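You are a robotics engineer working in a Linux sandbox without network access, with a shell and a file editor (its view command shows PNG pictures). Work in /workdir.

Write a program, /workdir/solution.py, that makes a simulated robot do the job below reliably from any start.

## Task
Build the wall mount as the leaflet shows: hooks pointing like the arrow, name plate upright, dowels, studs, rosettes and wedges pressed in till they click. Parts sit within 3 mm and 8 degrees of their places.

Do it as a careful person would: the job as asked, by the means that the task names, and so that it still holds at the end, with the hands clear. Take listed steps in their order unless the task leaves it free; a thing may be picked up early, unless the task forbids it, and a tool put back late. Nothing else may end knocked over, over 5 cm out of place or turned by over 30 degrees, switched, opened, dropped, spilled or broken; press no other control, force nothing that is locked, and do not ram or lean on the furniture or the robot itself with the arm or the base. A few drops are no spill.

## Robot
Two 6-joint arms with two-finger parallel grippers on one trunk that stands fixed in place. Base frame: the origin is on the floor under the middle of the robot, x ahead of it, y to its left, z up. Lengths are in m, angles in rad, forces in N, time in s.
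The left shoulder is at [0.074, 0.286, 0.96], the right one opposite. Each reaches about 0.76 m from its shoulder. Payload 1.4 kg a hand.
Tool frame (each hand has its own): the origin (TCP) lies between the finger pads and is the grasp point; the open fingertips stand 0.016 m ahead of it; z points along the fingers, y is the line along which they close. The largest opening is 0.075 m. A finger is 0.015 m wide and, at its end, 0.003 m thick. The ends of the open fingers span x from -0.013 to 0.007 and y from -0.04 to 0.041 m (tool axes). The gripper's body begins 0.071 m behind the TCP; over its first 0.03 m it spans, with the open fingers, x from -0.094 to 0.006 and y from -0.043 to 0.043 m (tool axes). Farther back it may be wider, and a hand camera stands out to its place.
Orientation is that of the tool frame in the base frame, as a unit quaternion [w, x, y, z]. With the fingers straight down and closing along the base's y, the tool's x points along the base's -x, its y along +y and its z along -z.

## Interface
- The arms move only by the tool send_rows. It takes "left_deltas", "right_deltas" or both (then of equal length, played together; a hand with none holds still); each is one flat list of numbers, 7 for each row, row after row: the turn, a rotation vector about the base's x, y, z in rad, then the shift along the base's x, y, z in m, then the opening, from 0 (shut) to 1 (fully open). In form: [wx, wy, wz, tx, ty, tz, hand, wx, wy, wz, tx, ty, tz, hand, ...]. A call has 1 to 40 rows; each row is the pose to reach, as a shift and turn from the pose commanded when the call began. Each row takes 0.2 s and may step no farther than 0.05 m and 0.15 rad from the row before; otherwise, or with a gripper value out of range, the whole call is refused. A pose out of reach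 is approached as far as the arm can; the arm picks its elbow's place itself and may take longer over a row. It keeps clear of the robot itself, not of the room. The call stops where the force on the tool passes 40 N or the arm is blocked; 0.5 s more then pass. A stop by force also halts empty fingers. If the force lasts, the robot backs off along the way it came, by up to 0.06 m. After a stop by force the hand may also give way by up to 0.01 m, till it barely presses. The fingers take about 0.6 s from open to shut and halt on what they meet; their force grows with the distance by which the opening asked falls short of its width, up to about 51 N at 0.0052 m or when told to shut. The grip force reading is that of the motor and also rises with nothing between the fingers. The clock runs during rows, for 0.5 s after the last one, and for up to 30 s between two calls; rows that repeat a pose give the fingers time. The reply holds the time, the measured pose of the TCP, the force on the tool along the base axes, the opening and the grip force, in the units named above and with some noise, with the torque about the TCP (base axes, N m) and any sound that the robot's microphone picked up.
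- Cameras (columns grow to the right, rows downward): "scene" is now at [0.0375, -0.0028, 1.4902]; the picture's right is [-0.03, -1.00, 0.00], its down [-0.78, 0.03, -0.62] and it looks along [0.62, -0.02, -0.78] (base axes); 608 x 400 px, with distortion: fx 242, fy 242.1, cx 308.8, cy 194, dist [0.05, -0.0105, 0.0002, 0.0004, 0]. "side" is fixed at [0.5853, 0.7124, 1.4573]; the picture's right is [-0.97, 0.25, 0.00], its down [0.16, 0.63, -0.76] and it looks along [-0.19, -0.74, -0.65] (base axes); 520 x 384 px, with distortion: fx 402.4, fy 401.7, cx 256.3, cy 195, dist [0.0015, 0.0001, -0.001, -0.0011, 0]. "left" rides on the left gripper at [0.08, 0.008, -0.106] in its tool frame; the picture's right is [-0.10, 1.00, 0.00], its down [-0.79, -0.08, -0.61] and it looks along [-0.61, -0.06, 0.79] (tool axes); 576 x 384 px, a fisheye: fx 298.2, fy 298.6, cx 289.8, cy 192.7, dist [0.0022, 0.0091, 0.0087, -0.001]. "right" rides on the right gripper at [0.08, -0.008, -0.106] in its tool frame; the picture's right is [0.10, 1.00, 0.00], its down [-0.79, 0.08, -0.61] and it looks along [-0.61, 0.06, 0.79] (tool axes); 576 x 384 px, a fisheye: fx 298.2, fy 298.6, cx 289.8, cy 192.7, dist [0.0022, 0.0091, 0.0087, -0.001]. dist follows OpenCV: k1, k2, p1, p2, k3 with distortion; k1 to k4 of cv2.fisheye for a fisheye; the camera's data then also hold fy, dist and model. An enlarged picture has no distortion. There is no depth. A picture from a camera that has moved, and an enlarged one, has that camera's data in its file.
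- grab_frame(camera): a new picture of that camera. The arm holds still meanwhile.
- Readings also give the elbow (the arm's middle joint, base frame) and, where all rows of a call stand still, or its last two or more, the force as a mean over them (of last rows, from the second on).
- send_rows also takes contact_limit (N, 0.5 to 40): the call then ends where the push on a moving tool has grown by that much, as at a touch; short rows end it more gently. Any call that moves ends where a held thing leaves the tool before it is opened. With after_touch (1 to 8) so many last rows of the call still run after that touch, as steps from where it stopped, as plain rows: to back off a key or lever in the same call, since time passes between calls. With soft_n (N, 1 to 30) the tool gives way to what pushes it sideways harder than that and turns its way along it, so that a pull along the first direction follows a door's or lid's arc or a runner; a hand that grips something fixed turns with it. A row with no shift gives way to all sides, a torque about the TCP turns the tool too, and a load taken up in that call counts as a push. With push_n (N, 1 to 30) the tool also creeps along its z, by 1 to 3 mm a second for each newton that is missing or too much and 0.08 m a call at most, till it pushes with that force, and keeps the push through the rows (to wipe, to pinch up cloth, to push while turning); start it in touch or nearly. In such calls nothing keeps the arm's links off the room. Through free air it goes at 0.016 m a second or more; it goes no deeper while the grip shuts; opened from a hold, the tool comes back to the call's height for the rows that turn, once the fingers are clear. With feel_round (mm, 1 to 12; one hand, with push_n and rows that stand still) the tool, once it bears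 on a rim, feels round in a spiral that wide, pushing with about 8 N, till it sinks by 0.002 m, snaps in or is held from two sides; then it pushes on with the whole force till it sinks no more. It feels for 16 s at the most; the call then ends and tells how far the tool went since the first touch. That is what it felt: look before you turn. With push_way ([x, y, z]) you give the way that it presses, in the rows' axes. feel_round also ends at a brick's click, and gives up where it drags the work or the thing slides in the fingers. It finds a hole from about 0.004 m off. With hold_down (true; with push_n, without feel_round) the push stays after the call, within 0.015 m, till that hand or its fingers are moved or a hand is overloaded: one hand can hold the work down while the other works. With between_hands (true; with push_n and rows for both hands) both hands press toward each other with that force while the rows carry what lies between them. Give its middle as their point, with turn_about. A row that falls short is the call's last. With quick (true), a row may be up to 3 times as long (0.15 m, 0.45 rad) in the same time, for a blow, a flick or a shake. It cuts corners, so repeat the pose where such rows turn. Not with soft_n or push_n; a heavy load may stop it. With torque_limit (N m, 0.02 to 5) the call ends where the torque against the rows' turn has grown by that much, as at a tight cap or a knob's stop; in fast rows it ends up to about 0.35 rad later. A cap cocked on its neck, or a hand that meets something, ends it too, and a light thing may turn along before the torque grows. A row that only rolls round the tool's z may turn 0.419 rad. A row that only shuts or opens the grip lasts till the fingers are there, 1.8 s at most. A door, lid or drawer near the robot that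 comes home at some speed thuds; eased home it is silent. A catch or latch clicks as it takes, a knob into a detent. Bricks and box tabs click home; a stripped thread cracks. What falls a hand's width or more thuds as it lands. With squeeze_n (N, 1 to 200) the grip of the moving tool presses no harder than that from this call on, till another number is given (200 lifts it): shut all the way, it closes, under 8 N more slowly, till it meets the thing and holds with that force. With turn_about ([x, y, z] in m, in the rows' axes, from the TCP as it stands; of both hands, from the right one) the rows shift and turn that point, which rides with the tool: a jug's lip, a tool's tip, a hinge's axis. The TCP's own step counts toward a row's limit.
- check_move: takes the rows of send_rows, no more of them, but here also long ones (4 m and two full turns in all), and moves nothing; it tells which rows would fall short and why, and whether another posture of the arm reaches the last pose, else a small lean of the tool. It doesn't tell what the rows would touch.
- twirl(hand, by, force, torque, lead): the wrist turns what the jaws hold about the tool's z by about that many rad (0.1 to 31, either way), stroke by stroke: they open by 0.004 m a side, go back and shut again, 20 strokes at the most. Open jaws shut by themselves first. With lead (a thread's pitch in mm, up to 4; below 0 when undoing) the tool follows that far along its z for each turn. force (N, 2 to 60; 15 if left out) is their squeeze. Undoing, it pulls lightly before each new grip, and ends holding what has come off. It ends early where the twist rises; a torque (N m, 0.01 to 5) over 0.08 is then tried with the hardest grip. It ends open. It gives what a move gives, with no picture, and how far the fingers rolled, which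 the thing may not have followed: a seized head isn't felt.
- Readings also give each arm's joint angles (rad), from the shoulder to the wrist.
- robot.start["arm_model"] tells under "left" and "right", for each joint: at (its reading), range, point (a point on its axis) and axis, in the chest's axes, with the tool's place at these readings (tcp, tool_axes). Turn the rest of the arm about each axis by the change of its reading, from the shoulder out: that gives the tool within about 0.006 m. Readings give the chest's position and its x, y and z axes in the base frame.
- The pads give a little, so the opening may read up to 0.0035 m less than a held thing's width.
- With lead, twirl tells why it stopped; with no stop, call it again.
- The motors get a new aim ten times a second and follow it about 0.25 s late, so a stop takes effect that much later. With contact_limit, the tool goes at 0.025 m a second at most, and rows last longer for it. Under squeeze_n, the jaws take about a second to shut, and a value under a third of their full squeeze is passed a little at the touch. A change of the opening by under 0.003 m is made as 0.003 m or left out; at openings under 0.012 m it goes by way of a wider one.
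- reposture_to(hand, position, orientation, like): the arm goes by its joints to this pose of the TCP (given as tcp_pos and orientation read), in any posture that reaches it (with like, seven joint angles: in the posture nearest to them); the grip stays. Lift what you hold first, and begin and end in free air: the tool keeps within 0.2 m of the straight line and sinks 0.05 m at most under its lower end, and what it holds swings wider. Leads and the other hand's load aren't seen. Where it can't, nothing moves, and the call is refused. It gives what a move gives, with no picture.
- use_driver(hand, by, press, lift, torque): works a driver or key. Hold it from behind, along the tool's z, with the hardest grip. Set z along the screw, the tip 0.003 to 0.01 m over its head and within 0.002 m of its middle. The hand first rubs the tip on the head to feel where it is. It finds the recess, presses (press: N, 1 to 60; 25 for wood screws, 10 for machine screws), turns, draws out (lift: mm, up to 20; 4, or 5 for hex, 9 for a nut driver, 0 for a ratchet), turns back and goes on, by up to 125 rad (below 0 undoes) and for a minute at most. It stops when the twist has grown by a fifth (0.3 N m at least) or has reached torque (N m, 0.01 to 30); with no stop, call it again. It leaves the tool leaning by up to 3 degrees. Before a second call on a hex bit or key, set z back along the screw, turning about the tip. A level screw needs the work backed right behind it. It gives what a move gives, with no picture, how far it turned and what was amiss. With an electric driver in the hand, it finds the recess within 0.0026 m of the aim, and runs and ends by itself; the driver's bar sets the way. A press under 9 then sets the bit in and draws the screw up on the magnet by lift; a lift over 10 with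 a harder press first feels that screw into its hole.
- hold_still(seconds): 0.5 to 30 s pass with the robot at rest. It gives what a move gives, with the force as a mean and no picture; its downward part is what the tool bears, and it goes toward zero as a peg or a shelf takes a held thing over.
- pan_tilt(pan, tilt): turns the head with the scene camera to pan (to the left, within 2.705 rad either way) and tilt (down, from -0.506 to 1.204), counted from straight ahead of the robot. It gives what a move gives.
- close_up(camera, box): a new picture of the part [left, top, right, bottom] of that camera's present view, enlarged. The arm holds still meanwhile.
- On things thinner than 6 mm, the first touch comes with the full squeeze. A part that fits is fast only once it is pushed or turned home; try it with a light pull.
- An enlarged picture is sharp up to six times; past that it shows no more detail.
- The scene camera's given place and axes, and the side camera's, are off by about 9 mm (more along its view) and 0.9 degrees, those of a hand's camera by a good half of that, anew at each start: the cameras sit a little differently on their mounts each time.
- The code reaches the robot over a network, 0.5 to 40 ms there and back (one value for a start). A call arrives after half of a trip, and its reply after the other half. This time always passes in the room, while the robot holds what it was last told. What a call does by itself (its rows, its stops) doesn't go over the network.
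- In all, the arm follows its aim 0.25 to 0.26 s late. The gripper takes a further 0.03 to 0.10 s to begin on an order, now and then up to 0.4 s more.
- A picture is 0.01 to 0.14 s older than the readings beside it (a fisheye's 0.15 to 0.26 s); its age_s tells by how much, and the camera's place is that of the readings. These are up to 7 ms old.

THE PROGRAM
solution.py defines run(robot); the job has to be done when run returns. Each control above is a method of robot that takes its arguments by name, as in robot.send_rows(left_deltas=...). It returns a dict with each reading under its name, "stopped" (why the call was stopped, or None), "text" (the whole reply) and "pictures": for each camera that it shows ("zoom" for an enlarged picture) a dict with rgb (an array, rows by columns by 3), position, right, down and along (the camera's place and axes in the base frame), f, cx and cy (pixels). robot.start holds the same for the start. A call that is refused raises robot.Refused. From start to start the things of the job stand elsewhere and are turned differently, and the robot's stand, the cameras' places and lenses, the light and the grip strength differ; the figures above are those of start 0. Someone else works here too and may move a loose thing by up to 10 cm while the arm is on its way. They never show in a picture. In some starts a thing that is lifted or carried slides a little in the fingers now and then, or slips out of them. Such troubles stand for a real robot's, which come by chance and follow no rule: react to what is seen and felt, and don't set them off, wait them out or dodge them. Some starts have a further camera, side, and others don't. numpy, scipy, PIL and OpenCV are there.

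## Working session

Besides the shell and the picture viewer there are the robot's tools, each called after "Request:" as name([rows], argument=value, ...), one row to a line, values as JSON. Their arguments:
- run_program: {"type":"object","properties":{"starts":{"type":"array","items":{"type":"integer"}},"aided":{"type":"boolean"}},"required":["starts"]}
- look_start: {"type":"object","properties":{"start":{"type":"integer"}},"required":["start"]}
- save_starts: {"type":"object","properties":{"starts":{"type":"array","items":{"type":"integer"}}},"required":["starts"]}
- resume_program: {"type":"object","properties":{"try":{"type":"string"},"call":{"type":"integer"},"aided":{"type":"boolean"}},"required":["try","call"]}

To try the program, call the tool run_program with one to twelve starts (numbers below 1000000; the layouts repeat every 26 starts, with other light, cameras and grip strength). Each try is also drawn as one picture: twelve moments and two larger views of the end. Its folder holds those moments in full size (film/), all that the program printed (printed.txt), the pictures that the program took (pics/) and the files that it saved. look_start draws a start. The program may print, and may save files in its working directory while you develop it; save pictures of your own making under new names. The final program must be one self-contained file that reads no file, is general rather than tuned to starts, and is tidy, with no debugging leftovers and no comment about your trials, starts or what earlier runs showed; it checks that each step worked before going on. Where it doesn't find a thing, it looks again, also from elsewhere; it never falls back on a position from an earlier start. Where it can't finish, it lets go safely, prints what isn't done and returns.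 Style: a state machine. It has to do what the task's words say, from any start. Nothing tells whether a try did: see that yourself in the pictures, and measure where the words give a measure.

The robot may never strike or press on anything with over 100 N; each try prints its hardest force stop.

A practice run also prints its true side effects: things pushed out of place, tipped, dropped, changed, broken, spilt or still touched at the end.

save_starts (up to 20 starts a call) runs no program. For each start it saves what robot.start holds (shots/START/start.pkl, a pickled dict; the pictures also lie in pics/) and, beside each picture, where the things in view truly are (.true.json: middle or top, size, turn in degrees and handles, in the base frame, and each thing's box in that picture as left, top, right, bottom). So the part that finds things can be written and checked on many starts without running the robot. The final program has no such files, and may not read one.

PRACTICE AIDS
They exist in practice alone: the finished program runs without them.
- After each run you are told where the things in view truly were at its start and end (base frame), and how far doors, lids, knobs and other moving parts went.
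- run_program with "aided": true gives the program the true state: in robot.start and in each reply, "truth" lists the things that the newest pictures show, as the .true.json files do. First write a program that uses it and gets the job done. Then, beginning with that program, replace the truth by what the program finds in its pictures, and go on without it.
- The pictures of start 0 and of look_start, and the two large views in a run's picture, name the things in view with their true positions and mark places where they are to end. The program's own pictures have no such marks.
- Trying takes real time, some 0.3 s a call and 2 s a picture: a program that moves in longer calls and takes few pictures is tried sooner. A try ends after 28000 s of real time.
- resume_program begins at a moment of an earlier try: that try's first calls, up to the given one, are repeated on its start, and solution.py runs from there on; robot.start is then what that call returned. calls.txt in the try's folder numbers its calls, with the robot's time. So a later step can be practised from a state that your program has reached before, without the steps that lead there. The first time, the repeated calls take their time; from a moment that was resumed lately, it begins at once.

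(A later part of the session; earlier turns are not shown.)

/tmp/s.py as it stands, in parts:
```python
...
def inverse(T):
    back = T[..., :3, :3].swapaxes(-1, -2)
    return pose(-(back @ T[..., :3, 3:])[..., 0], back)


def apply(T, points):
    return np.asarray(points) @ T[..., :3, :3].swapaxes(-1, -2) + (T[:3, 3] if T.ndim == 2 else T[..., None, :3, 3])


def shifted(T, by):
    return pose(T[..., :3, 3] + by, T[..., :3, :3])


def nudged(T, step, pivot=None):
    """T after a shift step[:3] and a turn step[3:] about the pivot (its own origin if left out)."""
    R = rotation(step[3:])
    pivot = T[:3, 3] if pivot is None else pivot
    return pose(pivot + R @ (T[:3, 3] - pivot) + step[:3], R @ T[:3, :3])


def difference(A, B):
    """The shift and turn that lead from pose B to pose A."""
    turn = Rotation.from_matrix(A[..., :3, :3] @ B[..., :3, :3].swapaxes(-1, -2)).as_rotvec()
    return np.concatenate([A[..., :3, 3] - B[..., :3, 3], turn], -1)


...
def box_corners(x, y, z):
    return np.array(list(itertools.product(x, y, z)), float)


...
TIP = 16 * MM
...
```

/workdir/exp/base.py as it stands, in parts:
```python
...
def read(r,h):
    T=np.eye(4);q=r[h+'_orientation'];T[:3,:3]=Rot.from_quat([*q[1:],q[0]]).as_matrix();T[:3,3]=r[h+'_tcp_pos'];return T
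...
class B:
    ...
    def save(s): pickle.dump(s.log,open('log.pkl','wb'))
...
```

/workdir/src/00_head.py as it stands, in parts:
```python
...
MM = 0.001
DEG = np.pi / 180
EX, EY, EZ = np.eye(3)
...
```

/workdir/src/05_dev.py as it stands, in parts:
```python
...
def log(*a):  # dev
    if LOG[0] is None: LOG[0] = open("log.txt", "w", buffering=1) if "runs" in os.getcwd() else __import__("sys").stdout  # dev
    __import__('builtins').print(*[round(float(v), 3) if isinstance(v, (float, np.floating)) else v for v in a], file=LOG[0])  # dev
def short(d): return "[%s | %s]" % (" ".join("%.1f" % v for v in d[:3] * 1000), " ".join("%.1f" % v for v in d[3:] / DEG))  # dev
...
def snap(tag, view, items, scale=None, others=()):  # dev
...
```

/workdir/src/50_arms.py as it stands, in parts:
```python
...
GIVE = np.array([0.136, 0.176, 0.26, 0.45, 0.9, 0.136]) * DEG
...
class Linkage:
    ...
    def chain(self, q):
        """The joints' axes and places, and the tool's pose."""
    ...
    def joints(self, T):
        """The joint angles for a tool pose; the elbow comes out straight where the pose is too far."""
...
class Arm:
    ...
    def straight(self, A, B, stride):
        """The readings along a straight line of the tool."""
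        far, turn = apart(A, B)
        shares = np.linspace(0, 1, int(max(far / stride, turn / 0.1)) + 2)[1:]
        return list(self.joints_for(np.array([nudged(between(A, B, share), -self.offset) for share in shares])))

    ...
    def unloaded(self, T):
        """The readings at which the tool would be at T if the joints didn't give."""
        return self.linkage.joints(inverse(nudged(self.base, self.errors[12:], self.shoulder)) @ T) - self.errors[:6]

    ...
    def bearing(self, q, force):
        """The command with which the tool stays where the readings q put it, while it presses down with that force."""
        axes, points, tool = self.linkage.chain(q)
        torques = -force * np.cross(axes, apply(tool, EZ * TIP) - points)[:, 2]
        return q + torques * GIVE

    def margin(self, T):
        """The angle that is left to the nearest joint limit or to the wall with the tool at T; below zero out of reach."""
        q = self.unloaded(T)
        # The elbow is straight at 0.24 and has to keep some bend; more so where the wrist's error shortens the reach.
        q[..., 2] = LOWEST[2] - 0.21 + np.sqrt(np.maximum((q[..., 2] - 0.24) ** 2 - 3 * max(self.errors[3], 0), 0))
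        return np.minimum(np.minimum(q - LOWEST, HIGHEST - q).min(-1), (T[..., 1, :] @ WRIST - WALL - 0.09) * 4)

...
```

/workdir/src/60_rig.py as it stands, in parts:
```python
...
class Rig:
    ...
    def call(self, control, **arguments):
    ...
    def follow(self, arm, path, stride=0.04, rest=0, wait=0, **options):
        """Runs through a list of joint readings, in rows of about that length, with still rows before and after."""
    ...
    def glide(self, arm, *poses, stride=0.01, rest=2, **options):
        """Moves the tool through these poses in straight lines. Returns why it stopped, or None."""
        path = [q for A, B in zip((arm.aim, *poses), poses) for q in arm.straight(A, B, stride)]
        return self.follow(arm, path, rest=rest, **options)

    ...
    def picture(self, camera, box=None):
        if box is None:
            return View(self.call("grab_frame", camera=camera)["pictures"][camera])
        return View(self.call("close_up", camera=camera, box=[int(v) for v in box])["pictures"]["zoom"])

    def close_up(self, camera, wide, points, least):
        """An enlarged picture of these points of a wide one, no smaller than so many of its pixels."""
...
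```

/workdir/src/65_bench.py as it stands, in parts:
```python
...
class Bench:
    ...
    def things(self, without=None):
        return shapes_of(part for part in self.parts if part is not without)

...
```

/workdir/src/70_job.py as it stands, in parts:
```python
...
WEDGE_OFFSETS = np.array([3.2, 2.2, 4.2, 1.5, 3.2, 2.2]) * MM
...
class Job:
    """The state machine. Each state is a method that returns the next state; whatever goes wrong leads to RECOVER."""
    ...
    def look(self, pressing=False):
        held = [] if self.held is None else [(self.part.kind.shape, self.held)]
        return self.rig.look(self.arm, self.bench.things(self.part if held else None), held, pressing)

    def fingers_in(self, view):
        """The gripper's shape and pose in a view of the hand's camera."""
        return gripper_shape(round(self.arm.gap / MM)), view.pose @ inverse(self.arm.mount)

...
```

```bash
cd /workdir && cat src/42_parts.py src/45_gripper.py; sed -n 1,168p src/46_grips.py
```

```text
# ---------------------------------------------------------------- the parts
# A part's origin is the middle of its foot; its axes are the work frame's once it is fitted.

def turned_shape(*profiles, rounded=False):
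    shape = Shape(1.2 * MM)
    for profile in profiles:
        shape.add_turned(np.array(profile) * MM, rounded)
    return shape


def hook_shape():
    bends = ((19.2, 47.8, 7.2, 180, 90), (23, 60, 5, -90, 0), (21.2, 63.2, 6.8, 0, 90), (-5.2, 63.2, 6.8, 90, 180))
    profile = [(-12, 0), (12, 0)] + [(x + radius * np.cos(angle), z + radius * np.sin(angle))
                                     for x, z, radius, *ends in bends for angle in np.linspace(*ends, 4) * DEG]
    shape = Shape(3 * MM, rounding=1 * MM)
    shape.add_prism(np.array(profile) * MM, -9.53 * MM, 9.53 * MM, pose(R=rotation(EX * np.pi / 2)),
                    pieces=[(0, 1, 2, 17), (2, 3, 16, 17), (3, 4, 15, 16), range(4, 16)])
    return shape


def wedge_shape():
    shape = Shape(2 * MM)
    foot, waist, top = (np.c_[rectangle(0, 0, thick, wide), np.full(4, z)] * MM
                        for thick, wide, z in ((4.6, 16, 0), (7, 18, 11), (7, 18, 36)))
    for low, high in ((foot, waist), (waist, top)):
        sides = unit(np.cross(np.roll(low, -1, 0) - low, high - low))
        for i in range(4):
            shape.add_edge(low[i], high[i], sides[i - 1], sides[i])
            if low is foot:
                shape.add_edge(low[i - 1], low[i], -EZ, sides[i - 1])
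            else:
                shape.add_edge(high[i - 1], high[i], EZ, sides[i - 1])
    shape.solids.append(Solid(np.vstack([foot, waist, top])))
    return shape


def batten_shape():
    shape = Shape(3 * MM)
    shape.add_prism(rectangle(0, 0, 0.1856, 0.04), 0, 14 * MM)
    for side in (-1, 1):
        shape.add_hole(side * 0.079, 0, 14 * MM, 13.6 * MM)
        shape.add_slot(rectangle(side * 0.041, 0, 32.6 * MM, 20.4 * MM), 14 * MM)
    return shape


def plate_shape():
    shape = Shape(2 * MM)
    shape.add_prism(rectangle(0, 0, 31.9 * MM, 85.9 * MM), 0, 9 * MM)
    shape.add_rim(rectangle(0, 0, 24 * MM, 44.2 * MM), 9.4 * MM, bright=-1)
    for side in (-1, 1):
        shape.add_hole(0, side * 31.1 * MM, 9 * MM, 7.85 * MM)
    return shape


def resting(shape, roll, pitch):
    """The pose of a shape that is rolled and pitched by so many degrees and rests at the origin."""
    R = rotation(EX * roll * DEG) @ rotation(EY * pitch * DEG)
    return pose(-np.r_[(R @ shape.middle)[:2], (shape.corners @ R[2]).min()], R)


# A way to rest: the pose, and the turn about the vertical after which it looks the same (0 if round).
Rest = namedtuple("Rest", "pose period")


class Kind:
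    """A kind of part, with the ways in which it rests on a level ground or leans on something, and its seats in the holders.

    Rests and leans are given as roll, pitch and period in degrees.
    """

    def __init__(self, name, count, colour, shape, rests, leans, seats=()):
        self.name, self.count, self.colour, self.shape, self.seats = name, count, colour, shape, seats
        self.rests, self.leans = ([Rest(resting(shape, roll, pitch), period * DEG) for roll, pitch, period in ways]
                                  for ways in (rests, [(*lean, 360) for lean in leans]))


DOWEL = Kind("dowel", 4, "pale",
             turned_shape([(4.8, 0), (5.6, 0.55), (6, 1.5), (6, 32.5), (5.6, 33.45), (4.8, 34)], rounded=True),
             [(0, 0, 0), (0, 90, 180)], [(0, 25), (0, 48), (0, 70)], [flat_pose(x, y, 0) for x, y in DOWEL_RACK])
BATTEN = Kind("batten", 2, "walnut", batten_shape(), [(0, 0, 180), (90, 0, 180), (25, 0, 360)], [(0, 8), (15, 8), (-15, 8)])
PLATE = Kind("plate", 1, "slate", plate_shape(),
             [(0, 0, 180), (0, 90, 360), (0, 25, 360), (90, 0, 360), (-90, 0, 360)], [(12, 0), (0, 48)])
STUD = Kind("stud", 2, "brass", turned_shape([(2, 0), (3, 1.25), (3, 19)], [(7, 19), (7, 27), (4, 30)]),
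            [(0, 0, 0), (0, 180, 0), (0, 80, 360)], [(0, 30), (0, 55), (0, 110), (0, 135)],
            [flat_pose(x, y, 2 * MM) for x, y in STUD_HOLDERS])
PEG_PROFILE = [(4.8, 0), (6, 1.5), (6, 11)]
PEG = turned_shape(PEG_PROFILE, rounded=True)
ROSETTE = Kind("rosette", 2, "walnut",
               turned_shape(PEG_PROFILE, [(13.93, 11), (13.93, 20.1), (10.9, 23.9), (6, 25.6), (0, 26.1)], rounded=True),
               [(0, 0, 0), (0, 180, 0), (0, 90, 360), (0, 50, 360)], [(0, 25), (0, 125), (0, 155)],
               [flat_pose(x, y, 2 * MM) for x, y in ROSETTE_HOLDERS])
HOOK = Kind("hook", 4, "pale", hook_shape(),
            [(0, 0, 360), (90, 0, 360), (-90, 0, 360), (0, -90, 360), (0, 180, 360), (0, 75, 360)],
            [(70, 0), (-70, 0), (110, 0), (-110, 0), (0, -70), (0, -110), (25, -90), (-25, -90), (65, -90), (-65, -90)])
WEDGE = Kind("wedge", 4, "red", wedge_shape(), [(0, 0, 180), (0, 90, 360), (90, 0, 360), (0, 180, 180)],
             [(0, 40), (0, 65), (0, 115), (0, 140), (35, 90), (65, 0), (115, 0)],
             [flat_pose(x, y, 0) for x, y in WEDGE_RACK])
KINDS = (DOWEL, BATTEN, PLATE, STUD, ROSETTE, HOOK, WEDGE)


class Part:
    """One of the parts, where it was last seen; the place in the wall mount that it has, and whether it is home.

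    A doubtful part is to be looked at from near before the work goes on.
    """

    def __init__(self, kind, T, merit=0.0):
        self.kind, self.pose, self.merit = kind, T, merit
        self.place, self.home, self.seen_closely, self.doubtful = None, False, False, False

    @property
    def middle(self):
        return apply(self.pose, self.kind.shape.middle)

    @property
    def skin(self):
        return apply(self.pose, self.kind.shape.skin)


def shapes_of(parts):
    return [(part.kind.shape, part.pose) for part in parts]
# ---------------------------------------------------------------- the gripper, in the tool frame

# Cuts through a finger: z, its far edge's x, and its thickness. The edge on the camera's side is straight.
FINGER = np.array([(16, -5, 3), (-12.6, -31, 7.3), (-38, -56, 18), (-48, -73, 22), (-54, -95, 25),
                   (-72, -95, 28)]) * MM
FINGER_EDGE = 7 * MM
TIP = 16 * MM
CAMERA = np.array([0.08, 0, -0.106, 1])
WRIST = np.array([-0.044, 0, -0.1663, 1])


@functools.lru_cache(maxsize=None)
def gripper_shape(gap_mm):
    """The fingers and the body, as far as the hand's own camera sees them."""
    shape = Shape(1)
    for side in (-1, 1):
        for cuts in zip(FINGER, FINGER[1:]):
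            shape.solids.append(Solid([(x, side * (gap_mm * MM / 2 + y), z) for z, far, thick in cuts
                                       for x in (far, FINGER_EDGE) for y in (0, thick)]))
    shape.solids.append(Solid(box_corners((-0.094, 0.008), (-0.046, 0.046), (-0.101, -0.06))))
    return shape


def finger_outline(view, gap):
    """The fingers' contours against the room, for a view whose pose is given in the tool frame."""
    strokes = [((7, 3.2, 11), (7, 7.3, -12.6), 16, EY), ((7, 7.3, -12.6), (7, 18.8, -40), 20, EY),
               ((6, 0.8, 16), (6, 2.2, 16), 8, EZ)]
    if gap > 0.05:
        strokes.append(((-14.8, 0, 5), (-37.9, 0, -30), 12, -EY))
    points, outs = [], []
    for mirror, (a, b, count, away) in itertools.product(((1, 1, 1), (1, -1, 1)), strokes):
        a, b = ((np.array(end) * MM + EY * gap / 2) * mirror for end in (a, b))
        points.append(a + (np.arange(count)[:, None] + 0.5) / count * (b - a))
        out = unit(np.cross(b - a, points[-1] - view.eye))
        outs.append(out * np.sign(out @ (away * mirror))[:, None])
    points, outs = np.vstack(points), np.vstack(outs)
    keep = view.holds(view.project(points))
    return Outline(points[keep], outs[keep], np.ones(keep.sum(), bool), -np.ones(keep.sum()))


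def find_mount(views, gaps):
    """The camera's true pose in the tool frame, from the empty fingers in its pictures; and the fit's support."""
    told = views[0].pose
    line, light = finger_outline(views[0], gaps[0]), np.log(views[0].blurred(1.5).sum(2) + 0.01)

    def contrast(step):
        outside, inside = (sample(light, views[0].project(line.points + line.out * by, nudged(told, step)))
                           for by in (2 * MM, -2 * MM))
        return np.tanh(outside - inside).mean()

    prior = np.repeat([6 * MM, 0.3 * DEG], 3)
    x, _ = search(contrast, prior)
    for reach in (6, 3, 2):
        for view in views:
            view.pose = nudged(told, x)
        matches = [EdgeMatch(v, finger_outline(v, gap), reach * v.focal[0] / 400) for v, gap in zip(views, gaps)]
        x, _, weights = fit_edges(matches, lambda m, step: m.view.project(m.line.points, nudged(told, step)),
                                  prior, np.geomspace(1.0, 0.4, 6), x)
    return nudged(told, x), weights.mean()


@functools.lru_cache(maxsize=None)
def finger_points(gap_mm, shut_mm):
    """Points on the fingers' lower parts at this gap, and on their tips when shut to the other one."""
    points = []
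    for k, z in enumerate(np.r_[16:-12:-2.5, -12:-39:-3.25] * MM):
        far, thick = (np.interp(-z, -FINGER[:, 0], FINGER[:, column]) for column in (1, 2))
        across = np.linspace(far, FINGER_EDGE, 2 if k % 2 else int((FINGER_EDGE - far) / (6 * MM if k else 3 * MM)) + 2)
        inside = [0] + [(shut_mm - gap_mm) * MM / 2] * (k < 5) + [thick / 2] * (k > 8)
        points += [box_corners(across, [thick], [z]), box_corners(across if k == 0 else across[[0, -1]], inside, [z])]
    points = np.vstack(points) + EY * gap_mm * MM / 2
    return np.vstack([points, points * (1, -1, 1)]).astype(np.float32)


@functools.lru_cache(maxsize=None)
def body_points(gap_mm):
    """Points on the rest of the hand: the fingers' roots, the housing, the camera on its stalk, and the wrist."""
    half = gap_mm * MM / 2
    roots = [(x, side * (half + thick), z) for z, far, thick in FINGER[2:] for x in (far, FINGER_EDGE) for side in (-1, 1)]
    camera = [(x, y, z) for x, z in ((0.067, -0.112), (0.088, -0.096), (0.104, -0.117), (0.083, -0.133))
              for y in (-0.023, 0.023)]
    pieces = ((np.vstack([roots, box_corners((-0.096, 0.009), (-0.047, 0.047), (-0.1, -0.06))]), 13),
              (box_corners((0.0, 0.08), (-0.012, 0.012), (-0.116, -0.096)), 14), (camera, 12),
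              (drum(-0.044, 0, 0.034, (-0.2, -0.1)), 22))
    return np.vstack([Solid(corners).skin(spacing * MM) for corners, spacing in pieces]).astype(np.float32)


def hand_points(gap):
    return np.vstack([finger_points(round(gap / MM), round(gap / MM))[::3], body_points(round(gap / MM))])


def wrist_points(tools):
    """Points under the wrist's motor, which stands out forward however the hand is rolled."""
    along = tools[..., :3, 2]
    middle = tools[..., :3, :] @ WRIST + 0.06 * unit(EX - along[..., :1] * along)
    return middle[..., None, :] + np.vstack([drum(0, 0, 0.05, [-0.015]), drum(0, 0, 0.025, [-0.042])[::2]])


GRIPPER_CORNERS = Solid(np.vstack([finger_points(20, 20), body_points(20)])).corners
# ---------------------------------------------------------------- grips and places

PAD = np.array([(7, 16), (-5, 16), (-28, -9), (7, -9)], np.float32)
PAD_SPOTS = np.array([(3.5, 12.5), (-2.5, 12.5), (1, 11), (0.5, 7), (-2, 2)]) * MM


class Grips:
    """The ways to hold a kind of part: tool poses in the part's frame, their widths and their weakness, and
    how far back along the fingers the hand is clear of the part.

    Each pinch is the axis along which the fingers close, the width there, the corners of the faces that the pads
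    may bear on, and the points on which to put the pads. Lengths are in millimetres.
    """

    def __init__(self, kind, pinches):
        found = []
        for axis, width, (low, high), anchors in pinches:
            face = box_corners(*[np.arange(a, b + 0.1, 0.7) for a, b in zip(low, high)]) * MM
            face = face[::len(face) // 1500 + 1]
            for anchor, angle, (x, z) in itertools.product(anchors, np.arange(-180, 180, 5) * DEG, PAD_SPOTS):
                along = rotation(axis * angle) @ -(EX if axis[2] else EZ)
                T = pose(np.array(anchor) * MM, np.column_stack([np.cross(axis, along), axis, along])) @ pose((-x, 0, -z))
                hold = self.hold(apply(inverse(T), face)[:, ::2] / MM)
                skin = apply(inverse(T), kind.shape.skin)
                if hold > 2.5 and self.fits(skin, width * MM):
                    nearest = skin[np.abs(skin[:, 0]) < 0.012, 2].min()
                    weakness = 1.5 * max(1 - hold / 13, 0) ** 2 + 0.6 * abs(axis[2])
                    found.append((T, width * MM, weakness, TIP - nearest + 0.01))
        self.poses, self.widths, self.weakness, self.retreats = map(np.array, zip(*found))

    @staticmethod
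    def hold(face):
        """How far the face stretches over the pad, leaving out the pad's border."""
        normals = unit(np.roll(PAD, -1, 0) - PAD) @ [(0, 1), (-1, 0)]
        covered = face[(face @ normals.T - (PAD * normals).sum(1) > 1.5).all(1)]
        return np.linalg.norm(np.ptp(covered, axis=0)) if len(covered) else 0.0

    @staticmethod
    def fits(skin, width):
        """Whether the gripper can come in along its fingers without touching the part."""
        x, y, z = skin.T
        far, thick = (np.interp(-z, -FINGER[:, 0], FINGER[:, column]) for column in (1, 2))
        beside = (np.abs(y) > width / 2 + 0.3 * MM) & (np.abs(y) < width / 2 + thick + 0.01)
        beside &= (z < TIP + 2 * MM) & (x < FINGER_EDGE + 2 * MM) & (x > far - 3 * MM)
        return not (beside | ((z < -0.05) & (x < 0.02)) | ((z < -0.09) & (x < 0.11))).any()


def along_z(*heights):
    return [(0, 0, z) for z in heights]


def end_on(length, x, y, asides=(0,)):
    """The pinches that hold a part by its two ends, with the pads that far beside its axis."""
    anchors = [(aside, 0, length / 2) for aside in asides]
    return [(way * EZ, length, ((-x, -y, length / 2), (x, y, length / 2)), anchors) for way in (1, -1)]


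PINCHES = {
    DOWEL: [(EY, 12, ((0, 0, 1.5), (0, 0, 32.5)), along_z(17, 23, 29)), end_on(34, 3, 3)[0]],
    BATTEN: [(EY, 40, ((-45, 0, 0), (45, 0, 14)), [(x, 0, z) for x in (-15, 0, 15) for z in (7, 10)]),
             (EX, 49.2, ((0, -10, 0), (0, 10, 14)), [(0, y, z) for y in (-2.5, 0, 2.5) for z in (9, 12)])],
    PLATE: [(way * EX, 32, ((0, -30, 0), (0, 30, 9)), [(0, y, z) for y in (-8, 8) for z in (2, 5, 7.5)])
            for way in (1, -1)],
    STUD: [(EY, 14, ((0, 0, 19), (0, 0, 27)), along_z(21, 23, 25)), *end_on(30, 2, 2)],
    ROSETTE: [(EY, 28, ((0, 0, 11), (0, 0, 20)), along_z(13.5, 15.5, 17.5)), *end_on(26, 2, 2)],
    HOOK: [pinch for way in (1, -1) for pinch in (
        (way * EY, 19, ((-12, 0, 0), (12, 0, 68)), along_z(35, 48, 59)),
        (way * EX, 24, ((0, -9.5, 0), (0, 9.5, 49)), along_z(24, 33)),
        (way * EX, 40, ((8, -9.5, 58), (8, 9.5, 62)), [(8, 0, 58)]))],
    WEDGE: [(EY, 18, ((-3.5, 0, 11), (3.5, 0, 36)),
             [(0, 0, 22), (0, 0, 31), (-1.5, 0, 33), (-3, 0, 33), (2.5, 0, 31), (-2.5, 0, 20), (2.5, 0, 20)]),
            (EX, 7, ((0, -9, 11), (0, 9, 36)), along_z(22, 30)), *end_on(36, 2, 8, (-1.5, -3))]}


@functools.lru_cache(maxsize=None)
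def grips_of(kind):
    return Grips(kind, PINCHES[kind])


def also_askew(grips):
    """These grips, and the same with the fingers leaning to either side: the pads then hold a flat part by two edges."""
    turns = [nudged(np.eye(4), np.r_[0, 0, 0, EX * angle * DEG], EZ * 0.012) for angle in (0, -12, 12)]
    return SimpleNamespace(poses=np.vstack([grips.poses @ turn for turn in turns]), retreats=np.tile(grips.retreats, 3),
                           widths=np.add.outer((0, MM, MM), grips.widths).ravel(),
                           weakness=np.add.outer((0, 1.5, 1.5), grips.weakness).ravel())


def is_round(kind):
    return kind.rests[0].period == 0


def lies_level(part):
    """Whether a part stands on its foot or lies flat on a side."""
    return np.abs(part.pose[2, :3]).max() > 0.995 or is_round(part.kind) and abs(part.pose[2, 2]) < 0.1


def alike(kind, T):
    """The poses in which the part would fill the same space as at T, as far as they matter for a grip."""
    spins = [0] if kind in (PLATE, HOOK) else [0, np.pi]
    if is_round(kind) and abs(T[2, 2]) > 0.97:
        spins = np.arange(24) * np.pi / 12
    elif is_round(kind):
        T = T @ flat_pose(0, 0, 0, np.arctan2(T[2, 1], T[2, 0]))
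    poses = [T @ flat_pose(0, 0, 0, spin) for spin in spins]
    if kind in (DOWEL, BATTEN):
        poses += [U @ pose(2 * kind.shape.middle, rotation(EY * np.pi)) for U in poses]
    return np.array(poses)


def turned_over(kind, T):
    """The poses that may be mistaken for T from afar, since the part fills much the same box in them."""
    level = unit(T[:3, np.abs(T[2, :3]).argmin()] * (1, 1, 0))
    axes = [EZ, level, np.cross(EZ, level)] if kind in (STUD, ROSETTE, HOOK, WEDGE) else []
    return [nudged(T, np.r_[0, 0, 0, axis * np.pi], apply(T, kind.shape.middle)) for axis in axes]


class Place:
    """Where a part belongs: its pose there, how far it slides in from above, and whether it clicks.

    Its guides are the place of the part through which it goes, and then that of the part along which it slides.
    """

    def __init__(self, kind, x, y, z, travel, clicks=False, guides=()):
        self.kind, self.pose, self.travel, self.clicks, self.guides = kind, flat_pose(x, y, z), travel, clicks, guides

    def mouth(self, height):
        """The pose at that height over the one in which the part begins to enter; in a slot, that is farther back."""
        behind = {HOOK: 1.5 * MM, WEDGE: 0.7 * MM + max(height - 3 * MM, 0) / 2}.get(self.kind, 0)
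        return shifted(self.pose, (-behind, 0, self.travel + height))

    @property
    def last_rim(self):
        """The part's height below which it has passed the mouths of all its holes."""
        return BOARD if self.kind is STUD else self.pose[2, 3] + self.travel

    def nearest(self, T):
        """Of the poses that fill the same space as T, the one that is turned most like this place."""
        poses = alike(self.kind, T)
        best = poses[apart(poses, self.pose)[1].argmin()]
        return best @ flat_pose(0, 0, 0, -yaw_of(best)) if is_round(self.kind) else best

    def holding(self, T):
        """The pose of a part that is seen in this place at T; a flat one has play, and the others only their height."""
        if self.kind in (BATTEN, PLATE):
            return self.nearest(T)
        return shifted(self.pose, EZ * max(self.nearest(T)[2, 3] - self.pose[2, 3], 0))

    def takes(self, T, slack):
        """Whether a part at T is in this place, though maybe not yet all the way down; slack scales what is allowed."""
        step = difference(self.nearest(T), self.pose)
        spots = np.c_[STUD_HOLES, (0, 0)] if self.kind is PLATE else np.zeros((1, 3))
        aside = np.linalg.norm((apply(self.nearest(T), spots) - apply(self.pose, spots))[:, :2], axis=1).max()
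        return (aside < (2 if self.kind is PLATE else 3) * MM * slack and -3 * MM < step[2] < max(self.travel - 2 * MM, 2 * MM * slack)
                and np.linalg.norm(step[3:]) < (7 if step[2] < 2 * MM else 14) * DEG * slack)


SLOTS = [(x, y) for x in (0.041, -0.041) for y in (0.075, -0.075)]
DOWEL_PLACES = [Place(DOWEL, x, y, 6 * MM, 13 * MM, True) for x, y in DOWEL_HOLES]
BATTEN_PLACES = {y: Place(BATTEN, 0, y, BOARD, 21 * MM) for y in (0.075, -0.075)}
PLATE_PLACE = Place(PLATE, 0, 0, BOARD, 0)
HOOK_PLACES = [Place(HOOK, x + 3.4 * MM, y, BOARD, 14 * MM, guides=[BATTEN_PLACES[y]]) for x, y in SLOTS]
# The leaflet's steps. Within a step, far places come before near ones, whose parts would be in the hand's way.
STAGES = [DOWEL_PLACES[:2], DOWEL_PLACES[2:], list(BATTEN_PLACES.values()), [PLATE_PLACE],
          [Place(STUD, x, y, 9 * MM, 19 * MM, True, [PLATE_PLACE]) for x, y in STUD_HOLES],
          [Place(ROSETTE, x, y, 8 * MM, 11 * MM, True) for x, y in ROSETTE_HOLES], HOOK_PLACES[:2], HOOK_PLACES[2:],
          [Place(WEDGE, x - 12.5 * MM, y, BOARD, 14 * MM, True, [BATTEN_PLACES[y], hook])
           for (x, y), hook in zip(SLOTS, HOOK_PLACES)]]
PLACES = [place for stage in STAGES for place in stage]
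```

```bash
cd /workdir && grep -n "PRESS wedge" -B3 runs/023_start86/log.txt | head -20; grep -n "#1019\|#1020\|#1018" runs/023_start86/log.txt; ls runs/023_start86/pics | head -3; ls runs/023_start86/pics | grep -c side; head -3 runs/023_start86/calls.txt; cat build.py
```

```text
2396-== RELEASE wedge 2296 s, cpu 210, 483 MB
2397-  #950 t1371 left 6  at [ 5.8 72.2 80.4] F [1.2, -0.4, 0.2] gap 26.6/0
2398-     lag [-1.1 0.2 0.8 | 0.1 0.0 0.0]
2399:== PRESS wedge 2298 s, cpu 210, 483 MB
--
2568-== RELEASE wedge 2459 s, cpu 221, 490 MB
2569-  #1020 t1475 left 6  at [  6.2 -73.5  78.1] F [1.7, -2.0, -0.1] gap 26.6/0
2570-     lag [0.1 -1.4 1.7 | -0.1 -0.2 0.2]
2571:== PRESS wedge 2461 s, cpu 221, 490 MB
--
2602-off by [0.0 -0.4 1.8 | -0.3 -0.1 -0.4]
2603-placed wedge [0.0 0.0 1.8 | 0.0 0.0 0.0] home False
2604-== PLAN wedge 2538 s, cpu 222, 490 MB
2605:== PRESS wedge 2538 s, cpu 222, 490 MB
--
2863-off by [0.1 -0.9 9.0 | 0.1 -0.0 1.6]
2864-placed wedge [0.0 0.0 9.0 | 0.0 0.0 0.0] home False
2865-== PLAN wedge 2860 s, cpu 301, 502 MB
2866:== PRESS wedge 2860 s, cpu 301, 502 MB
--
2563:  #1018 t1473 left 9 {'contact_limit': 12} at [ 16.7 -74.7  67.5] F [-1.0, 0.5, 0.6] gap 16.7/60
2565:  #1019 grab_frame left
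2569:  #1020 t1475 left 6  at [  6.2 -73.5  78.1] F [1.7, -2.0, -0.1] gap 26.6/0
000_left.json
000_left.png
000_right.json
2
1 1.6 s send_rows
2 3.1 s send_rows
3 4.2 s pan_tilt
import glob,sys,re
def text(dev=True):
    t='\n\n'.join(open(f).read().rstrip('\n')+'\n' for f in sorted(glob.glob('/workdir/src/*.py')) if dev or '_dev' not in f)
    if not dev: t='\n'.join(l for l in t.split('\n') if not l.endswith('# dev'))
    return t
if __name__=='__main__':
    final='--final' in sys.argv
    t=text(not final)
    for f in sys.argv[1:]:
        if f[0]!='-': t+='\n\n'+open(f).read()
    compile(t,'solution.py','exec')
    open('/workdir/solution.py','w').write(t)
```

```bash
cd /workdir && mv inject.txt inject.off && cat > exp/wpx.py <<'EOF'
def press_down(self, tool, clicks):
    rig, arm = self.rig, self.arm
    goal = nudged(tool, arm.lag)
    path = arm.straight(arm.aim, goal, 2 * MM)
    q0 = path[-1]
    log("joints", q0, "margin", arm.margin(tool))
    spot = self.part.middle + EZ * 0.018
    def shots(tag):
        view = self.look(pressing=True)
        seen = view.pose @ inverse(arm.mount)
        log("XX", tag, "true-goal", short(difference(seen, tool)), "tip", ((apply(seen, EZ * TIP) - apply(tool, EZ * TIP)) / MM).round(1), "read-goal", short(difference(arm.tool, tool)), "cmd-read", short(difference(arm.commanded, arm.read)), "dq", ((arm.linkage.joints(arm.commanded) - arm.q) / DEG).round(2))
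        close = rig.close_up(arm.hand, view, spot + box_corners(*[(-.03, .03)] * 3), 64)
        snap("x" + tag, close, self.bench.things(), others=[self.fingers_in(view)])
        side = rig.picture("side")
        side.pose = arm.base @ side.told
        rig.close_up("side", side, spot + box_corners(*[(-.06, .06)] * 3), 64)
    shots("hover")
    rig.follow(arm, path, rest=2); shots("0")
    last = 0
    for force in (6, 12, 17, 24, 30):
        rig.follow(arm, [arm.bearing(q0, f) for f in np.linspace(last, force, 4)[1:]], rest=3); last = force
        shots(str(force))
        if rig.clicked: break
    rig.follow(arm, [arm.bearing(q0, f) for f in np.linspace(last, 0, 4)[1:]], rest=3)
    shots("after")
    rig.glide(arm, shifted(tool, EZ * 0.03))
    raise SystemExit
Job.press_down = press_down
def run(robot):
    try: Job(robot).run()
    except SystemExit: pass
EOF
python3 build.py exp/wpx.py && echo '023_start86 1020 PRESS' > resume.txt
```

```text
(no output)
```

Request:
resume_program(try="023_start86", call=1020)

```text
start 86: the program ran to its end; ended at 1499 s after 32 calls; force stops 0; side effects: none; picture: runs/024_start86/film.png
truly, at the start (base frame, m): walnut batten middle [0.568, 0.343, 0.758], turned -90.0 degrees; pine hook middle [0.66, 0.486, 0.786], turned 25.0 degrees; pine hook middle [0.443, 0.311, 0.786], turned 3.0 degrees; walnut batten middle [0.568, -0.147, 0.758], turned -90.0 degrees; pine hook middle [0.547, 0.457, 0.786], turned 1.0 degrees; pine hook middle [0.399, 0.479, 0.786], turned -94.0 degrees; name plate middle [0.421, 0.13, 0.755], turned -176.0 degrees; maple dowel middle [0.457, -0.239, 0.768], turned 160.0 degrees; maple dowel middle [0.434, -0.315, 0.768], turned -129.0 degrees; maple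 dowel middle [0.683, -0.301, 0.768], turned 71.0 degrees; maple dowel middle [0.692, -0.147, 0.768], turned 174.0 degrees; red wedge middle [0.443, -0.28, 0.769], turned -90.0 degrees; red wedge middle [0.513, -0.28, 0.769], turned -90.0 degrees; red wedge middle [0.583, -0.28, 0.769], turned -90.0 degrees; red wedge middle [0.653, -0.28, 0.769], turned -90.0 degrees; brass stud middle [0.402, -0.012, 0.766], turned -6.0 degrees
truly, at the end (base frame, m): walnut batten middle [0.589, 0.172, 0.777], turned -90.0 degrees; pine hook middle [0.56, 0.022, 0.805], turned -90.0 degrees; pine hook middle [0.642, 0.172, 0.805], turned -91.0 degrees; walnut batten middle [0.589, 0.022, 0.777], turned -90.0 degrees; pine hook middle [0.561, 0.172, 0.805], turned -90.0 degrees; pine hook middle [0.641, 0.022, 0.805], turned -90.0 degrees; name plate middle [0.589, 0.097, 0.774], turned -90.0 degrees; maple dowel middle [0.668, 0.172, 0.774], turned -142.0 degrees; maple dowel middle [0.668, 0.022, 0.774], turned -115.0 degrees; maple dowel middle [0.51, 0.173, 0.774], turned 69.0 degrees; maple dowel middle [0.509, 0.023, 0.774], turned 159.0 degrees; red wedge middle [0.535, 0.023, 0.788], turned -90.0 degrees; red wedge middle [0.536, 0.173, 0.788], turned 90.0 degrees; red wedge middle [0.618, 0.172, 0.788], turned -91.0 degrees; red wedge middle [0.617, 0.022, 0.788], turned -90.0 degrees; brass stud middle [0.589, 0.128, 0.775], turned -67.0 degrees
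```

```bash
cd /workdir; cat runs/024_start86/log.txt | grep -v "lag \|grab_frame\|close_up" | cut -c1-260; ls runs/024_start86/dbg runs/024_start86/pics | head -70
```

```text
== PRESS wedge 1521 s, cpu 2, 147 MB
press left +32/-81 [ 20.798 -76.075  71.944]
  #1021 t1477 left 4  at [  5.9 -76.5 129.2] F [1.2, -1.0, -0.1] gap 26.6/0
  #1022 t1482 left 19  at [ 20.2 -75.8 107.6] F [4.6, -2.2, 0.5] gap 0.0/46
look left False 395 0.88 [-0.8 -0.6 -0.6 | -0.1 0.3 -0.2]
  #1024 t1485 left 12 {'contact_limit': 15} at [ 21.7 -75.6  83.6] F [-1.9, 0.9, -0.3] gap 0.0/46
look left False 288 0.859 [1.2 2.2 0.8 | -0.3 -0.2 0.2]
miss [1.3 2.0 1.2 | -0.2 -0.1 0.0]
  #1026 t1488 left 11 {'contact_limit': 15} at [ 20.2 -77.2  83. ] F [0.4, -0.3, 0.9] gap 0.0/46
look left False 282 0.862 [-0.0 -0.1 -0.1 | 0.1 0.0 -0.0]
miss [-0.2 0.3 0.6 | -0.2 -0.0 0.0]
joints [ 0.526  1.138  0.779  0.66   1.526 -1.015] margin 0.332
look left False 282 0.863 [-0.0 -0.0 -0.0 | 0.0 0.0 -0.0]
XX hover true-goal [-0.2 0.3 11.3 | -0.2 -0.0 0.0] tip [-0.2  0.2 11.3] read-goal [-0.2 0.3 11.3 | -0.2 -0.0 0.0] cmd-read [0.3 0.2 -0.8 | 0.2 -0.0 0.1] dq [ 0.04  0.24 -0.27  0.1   0.26  0.04]
  #1032 t1491 left 8  at [ 20.6 -77.2  72.9] F [-1.2, 1.0, 0.6] gap 0.0/46
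look left False 239 0.86 [-0.0 -0.2 0.3 | -0.1 0.0 0.0]
XX 0 true-goal [0.1 0.0 1.5 | -0.0 -0.1 0.1] tip [0.2 0.  1.5] read-goal [0.2 0.2 1.2 | 0.1 -0.1 0.0] cmd-read [0.0 0.1 -1.8 | 0.0 0.0 0.1] dq [ 0.01  0.19  0.01 -0.14  0.09  0.11]
  #1037 t1493 left 6  at [ 23.1 -77.4  71. ] F [-0.7, 0.3, 7.4] gap 0.0/46
look left False 220 0.862 [0.2 -0.6 1.7 | -0.1 -0.3 -0.0]
XX 6 true-goal [2.8 -0.5 0.9 | 0.0 -1.2 0.2] tip [ 3.1 -0.5  1. ] read-goal [2.6 0.1 -0.8 | 0.1 -0.8 0.2] cmd-read [0.0 0.0 0.0 | 0.0 0.0 0.0] dq [0. 0. 0. 0. 0. 0.]
  #1042 t1495 left 6  at [ 24.4 -76.6  65.7] F [-3.8, 1.1, 17.1] gap 0.0/46 heard: snap
look left False 198 0.714 [-0.0 -2.6 2.3 | -0.2 -0.2 0.2]
XX 12 true-goal [3.9 -1.8 -3.7 | 0.2 -1.2 0.1] tip [ 4.2 -1.7 -3.6] read-goal [3.9 0.8 -6.0 | 0.4 -1.0 -0.1] cmd-read [0.0 0.0 0.0 | 0.0 0.0 0.0] dq [0. 0. 0. 0. 0. 0.]
  #1047 t1497 left 6  at [ 23.4 -76.9  67.5] F [0.1, 0.1, 12.6] gap 0.0/46
look left False 199 0.87 [0.9 -1.7 3.8 | -0.0 -0.6 0.0]
XX after true-goal [3.9 -1.0 -0.5 | 0.5 -1.5 0.1] tip [ 4.2 -0.9 -0.3] read-goal [2.9 0.6 -4.3 | 0.5 -0.9 0.1] cmd-read [-2.7 -0.2 3.6 | -0.4 0.8 0.1] dq [-0.03 -0.34 -0.48  1.32 -0.58  0.42]
  #1052 t1499 left 6  at [  1.9 -69.4  78. ] F [-2.1, 1.3, -0.1] gap 0.0/46
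runs/024_start86/dbg:
1029_xhover.jpg
1034_x0.jpg
1039_x6.jpg
1044_x12.jpg
1049_xafter.jpg

runs/024_start86/pics:
1081_left.json
1081_left.png
1083_left.json
1083_left.png
1085_left.json
1085_left.png
1086_left.json
1086_left.png
1087_zoom.json
1087_zoom.png
1088_side.json
1088_side.png
1089_zoom.json
1089_zoom.png
1091_left.json
1091_left.png
1092_zoom.json
1092_zoom.png
1093_side.json
1093_side.png
1094_zoom.json
1094_zoom.png
1096_left.json
1096_left.png
1097_zoom.json
1097_zoom.png
1098_side.json
1098_side.png
1099_zoom.json
1099_zoom.png
1101_left.json
1101_left.png
1102_zoom.json
1102_zoom.png
1103_side.json
1103_side.png
1104_zoom.json
1104_zoom.png
1106_left.json
1106_left.png
1107_zoom.json
1107_zoom.png
1108_side.json
1108_side.png
1109_zoom.json
1109_zoom.png
```

```bash
cd /workdir && python3 - <<'EOF'
from PIL import Image
import glob
d='runs/024_start86/'
a=[Image.open(f).convert('RGB') for f in sorted(glob.glob(d+'dbg/*.jpg'))]
b=[Image.open(d+'pics/%d_zoom.png'%k).convert('RGB') for k in (1089,1094,1099,1104,1109)]
W=400
im=Image.new('RGB',(W*5,W*2))
for r,L in enumerate((a,b)):
    for k,i in enumerate(L):
        i.thumbnail((W,W)); im.paste(i,(k*W,r*W))
im.save('v/a.png')
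EOF
```

```text
(no output)
```

View /workdir/v/a.png

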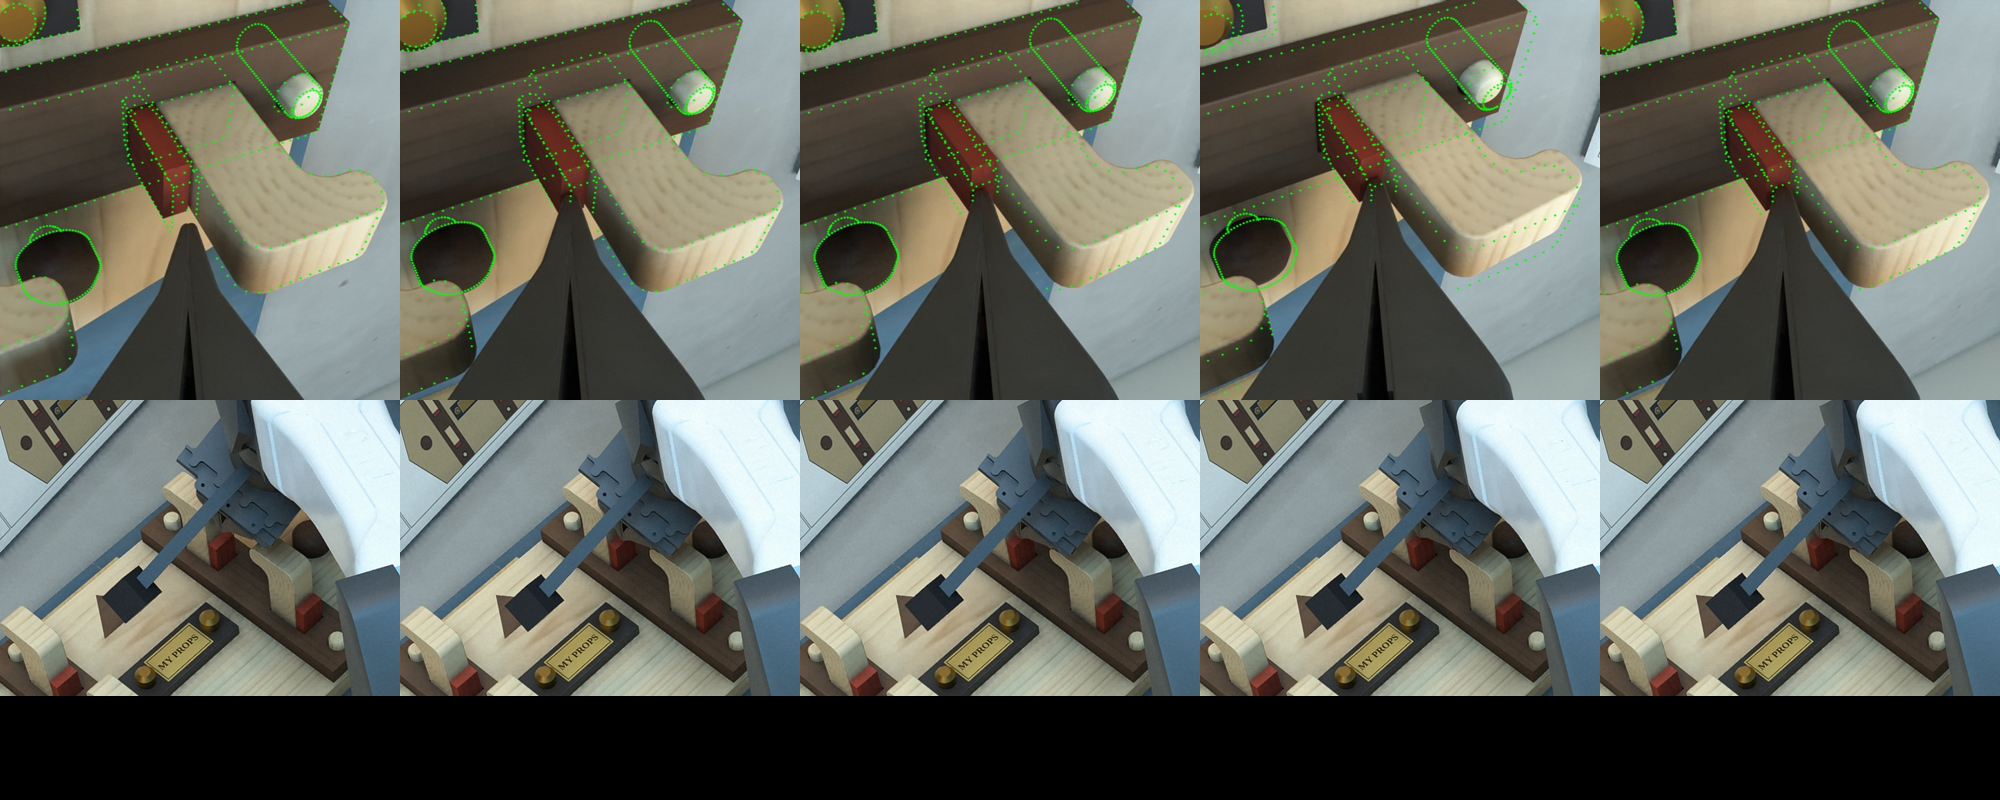

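```bash
cd /workdir && cat > exp/wpx.py <<'EOF'
PAR = eval(open("/workdir/exp/wpx.txt").read())
GIVE[:] = np.array(PAR.get("give", GIVE / DEG)) * DEG
WEDGE_OFFSETS[0] = PAR.get("offset", 3.2) * MM
def raw(rig, arm, path, **options):
    poses = arm.linkage.chain(np.array(path))[2]
    steps = difference(poses, arm.commanded)
    r = rig.call("send_rows", **{arm.hand + "_deltas": np.c_[steps[:, 3:], steps[:, :3], np.zeros(len(steps))].ravel().tolist()}, **options)
    arm.commanded = poses[-1]
    if r["stopped"]: log("STOPPED", r["stopped"])
def press_down(self, tool, clicks):
    rig, arm = self.rig, self.arm
    goal = nudged(tool, arm.lag)
    path = arm.straight(arm.aim, goal, 2 * MM)
    q0 = path[-1]
    spot = self.part.middle + EZ * 0.018
    def shots(tag):
        view = self.look(pressing=True)
        seen = view.pose @ inverse(arm.mount)
        qt = arm.unloaded(seen) - arm.unloaded(arm.tool)
        axes, points, T = arm.linkage.chain(arm.q)
        tau = np.cross(axes, apply(T, EZ * TIP) - points) @ np.array(rig.reply0[arm.hand + "_wrist_force"])
        log("XX", tag, "tip", ((apply(seen, EZ * TIP) - apply(tool, EZ * TIP)) / MM).round(1), "true", short(difference(seen, tool)), "read", short(difference(arm.tool, tool)), "F", rig.reply0[arm.hand + "_wrist_force"], "\n      cmd-q", ((arm.linkage.joints(arm.commanded) - arm.q) / DEG).round(2), "flex", (qt / DEG).round(2), "tau", tau.round(2), "CLICK" * rig.clicked)
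        if PAR.get("pics"):
            close = rig.close_up(arm.hand, view, spot + box_corners(*[(-.03, .03)] * 3), 64)
            snap("x" + tag, close, self.bench.things(), others=[self.fingers_in(view)])
    rig.follow(arm, path, rest=2); rig.reply0 = rig.reply; shots("0")
    last = 0
    for force in PAR["forces"]:
        qs = [arm.bearing(q0, f) for f in np.linspace(last, force, 5)[1:]]; last = force
        raw(rig, arm, qs + qs[-1:] * 3); rig.reply0 = rig.reply
        shots(str(force))
        if rig.clicked and not PAR.get("on"): break
    qs = [arm.bearing(q0, f) for f in np.linspace(last, 0, 6)[1:]]
    raw(rig, arm, qs + qs[-1:] * 3); rig.reply0 = rig.reply
    shots("after")
    rig.glide(arm, shifted(tool, EZ * 0.03))
    raise SystemExit
Job.press_down = press_down
def run(robot):
    try: Job(robot).run()
    except SystemExit: pass
EOF
echo "dict(forces=(3,6,10,14,17,24,30),on=1,pics=1)" > exp/wpx.txt; python3 build.py exp/wpx.py && echo '023_start86 1020 PRESS' > resume.txt
```

```text
(no output)
```

Request:
resume_program(try="023_start86", call=1020)

```text
start 86: the program ran to its end; ended at 1511 s after 35 calls; force stops 0; side effects: none; picture: runs/025_start86/film.png
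truly, at the start (base frame, m): walnut batten middle [0.568, 0.343, 0.758], turned -90.0 degrees; pine hook middle [0.66, 0.486, 0.786], turned 25.0 degrees; pine hook middle [0.443, 0.311, 0.786], turned 3.0 degrees; walnut batten middle [0.568, -0.147, 0.758], turned -90.0 degrees; pine hook middle [0.547, 0.457, 0.786], turned 1.0 degrees; pine hook middle [0.399, 0.479, 0.786], turned -94.0 degrees; name plate middle [0.421, 0.13, 0.755], turned -176.0 degrees; maple dowel middle [0.457, -0.239, 0.768], turned 160.0 degrees; maple dowel middle [0.434, -0.315, 0.768], turned -129.0 degrees; maple dowel middle [0.683, -0.301, 0.768], turned 71.0 degrees; maple dowel middle [0.692, -0.147, 0.768], turned 174.0 degrees; red wedge middle [0.443, -0.28, 0.769], turned -90.0 degrees; red wedge middle [0.513, -0.28, 0.769], turned -90.0 degrees; red wedge middle [0.583, -0.28, 0.769], turned -90.0 degrees; red wedge middle [0.653, -0.28, 0.769], turned -90.0 degrees; brass stud middle [0.402, -0.012, 0.766], turned -6.0 degrees
truly, at the end (base frame, m): walnut batten middle [0.59, 0.172, 0.777], turned -90.0 degrees; pine hook middle [0.56, 0.022, 0.805], turned -90.0 degrees; pine hook middle [0.642, 0.172, 0.805], turned -91.0 degrees; walnut batten middle [0.588, 0.023, 0.777], turned -90.0 degrees; pine hook middle [0.561, 0.172, 0.805], turned -90.0 degrees; pine hook middle [0.641, 0.022, 0.805], turned -90.0 degrees; name plate middle [0.589, 0.097, 0.774], turned -90.0 degrees; maple dowel middle [0.668, 0.172, 0.774], turned -142.0 degrees; maple dowel middle [0.668, 0.022, 0.774], turned -115.0 degrees; maple dowel middle [0.51, 0.173, 0.774], turned 69.0 degrees; maple dowel middle [0.51, 0.023, 0.774], turned 160.0 degrees; red wedge middle [0.536,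 0.023, 0.788], turned -90.0 degrees; red wedge middle [0.536, 0.173, 0.788], turned 90.0 degrees; red wedge middle [0.618, 0.172, 0.788], turned -91.0 degrees; red wedge middle [0.617, 0.022, 0.789], turned -90.0 degrees; brass stud middle [0.589, 0.128, 0.775], turned -67.0 degrees
```

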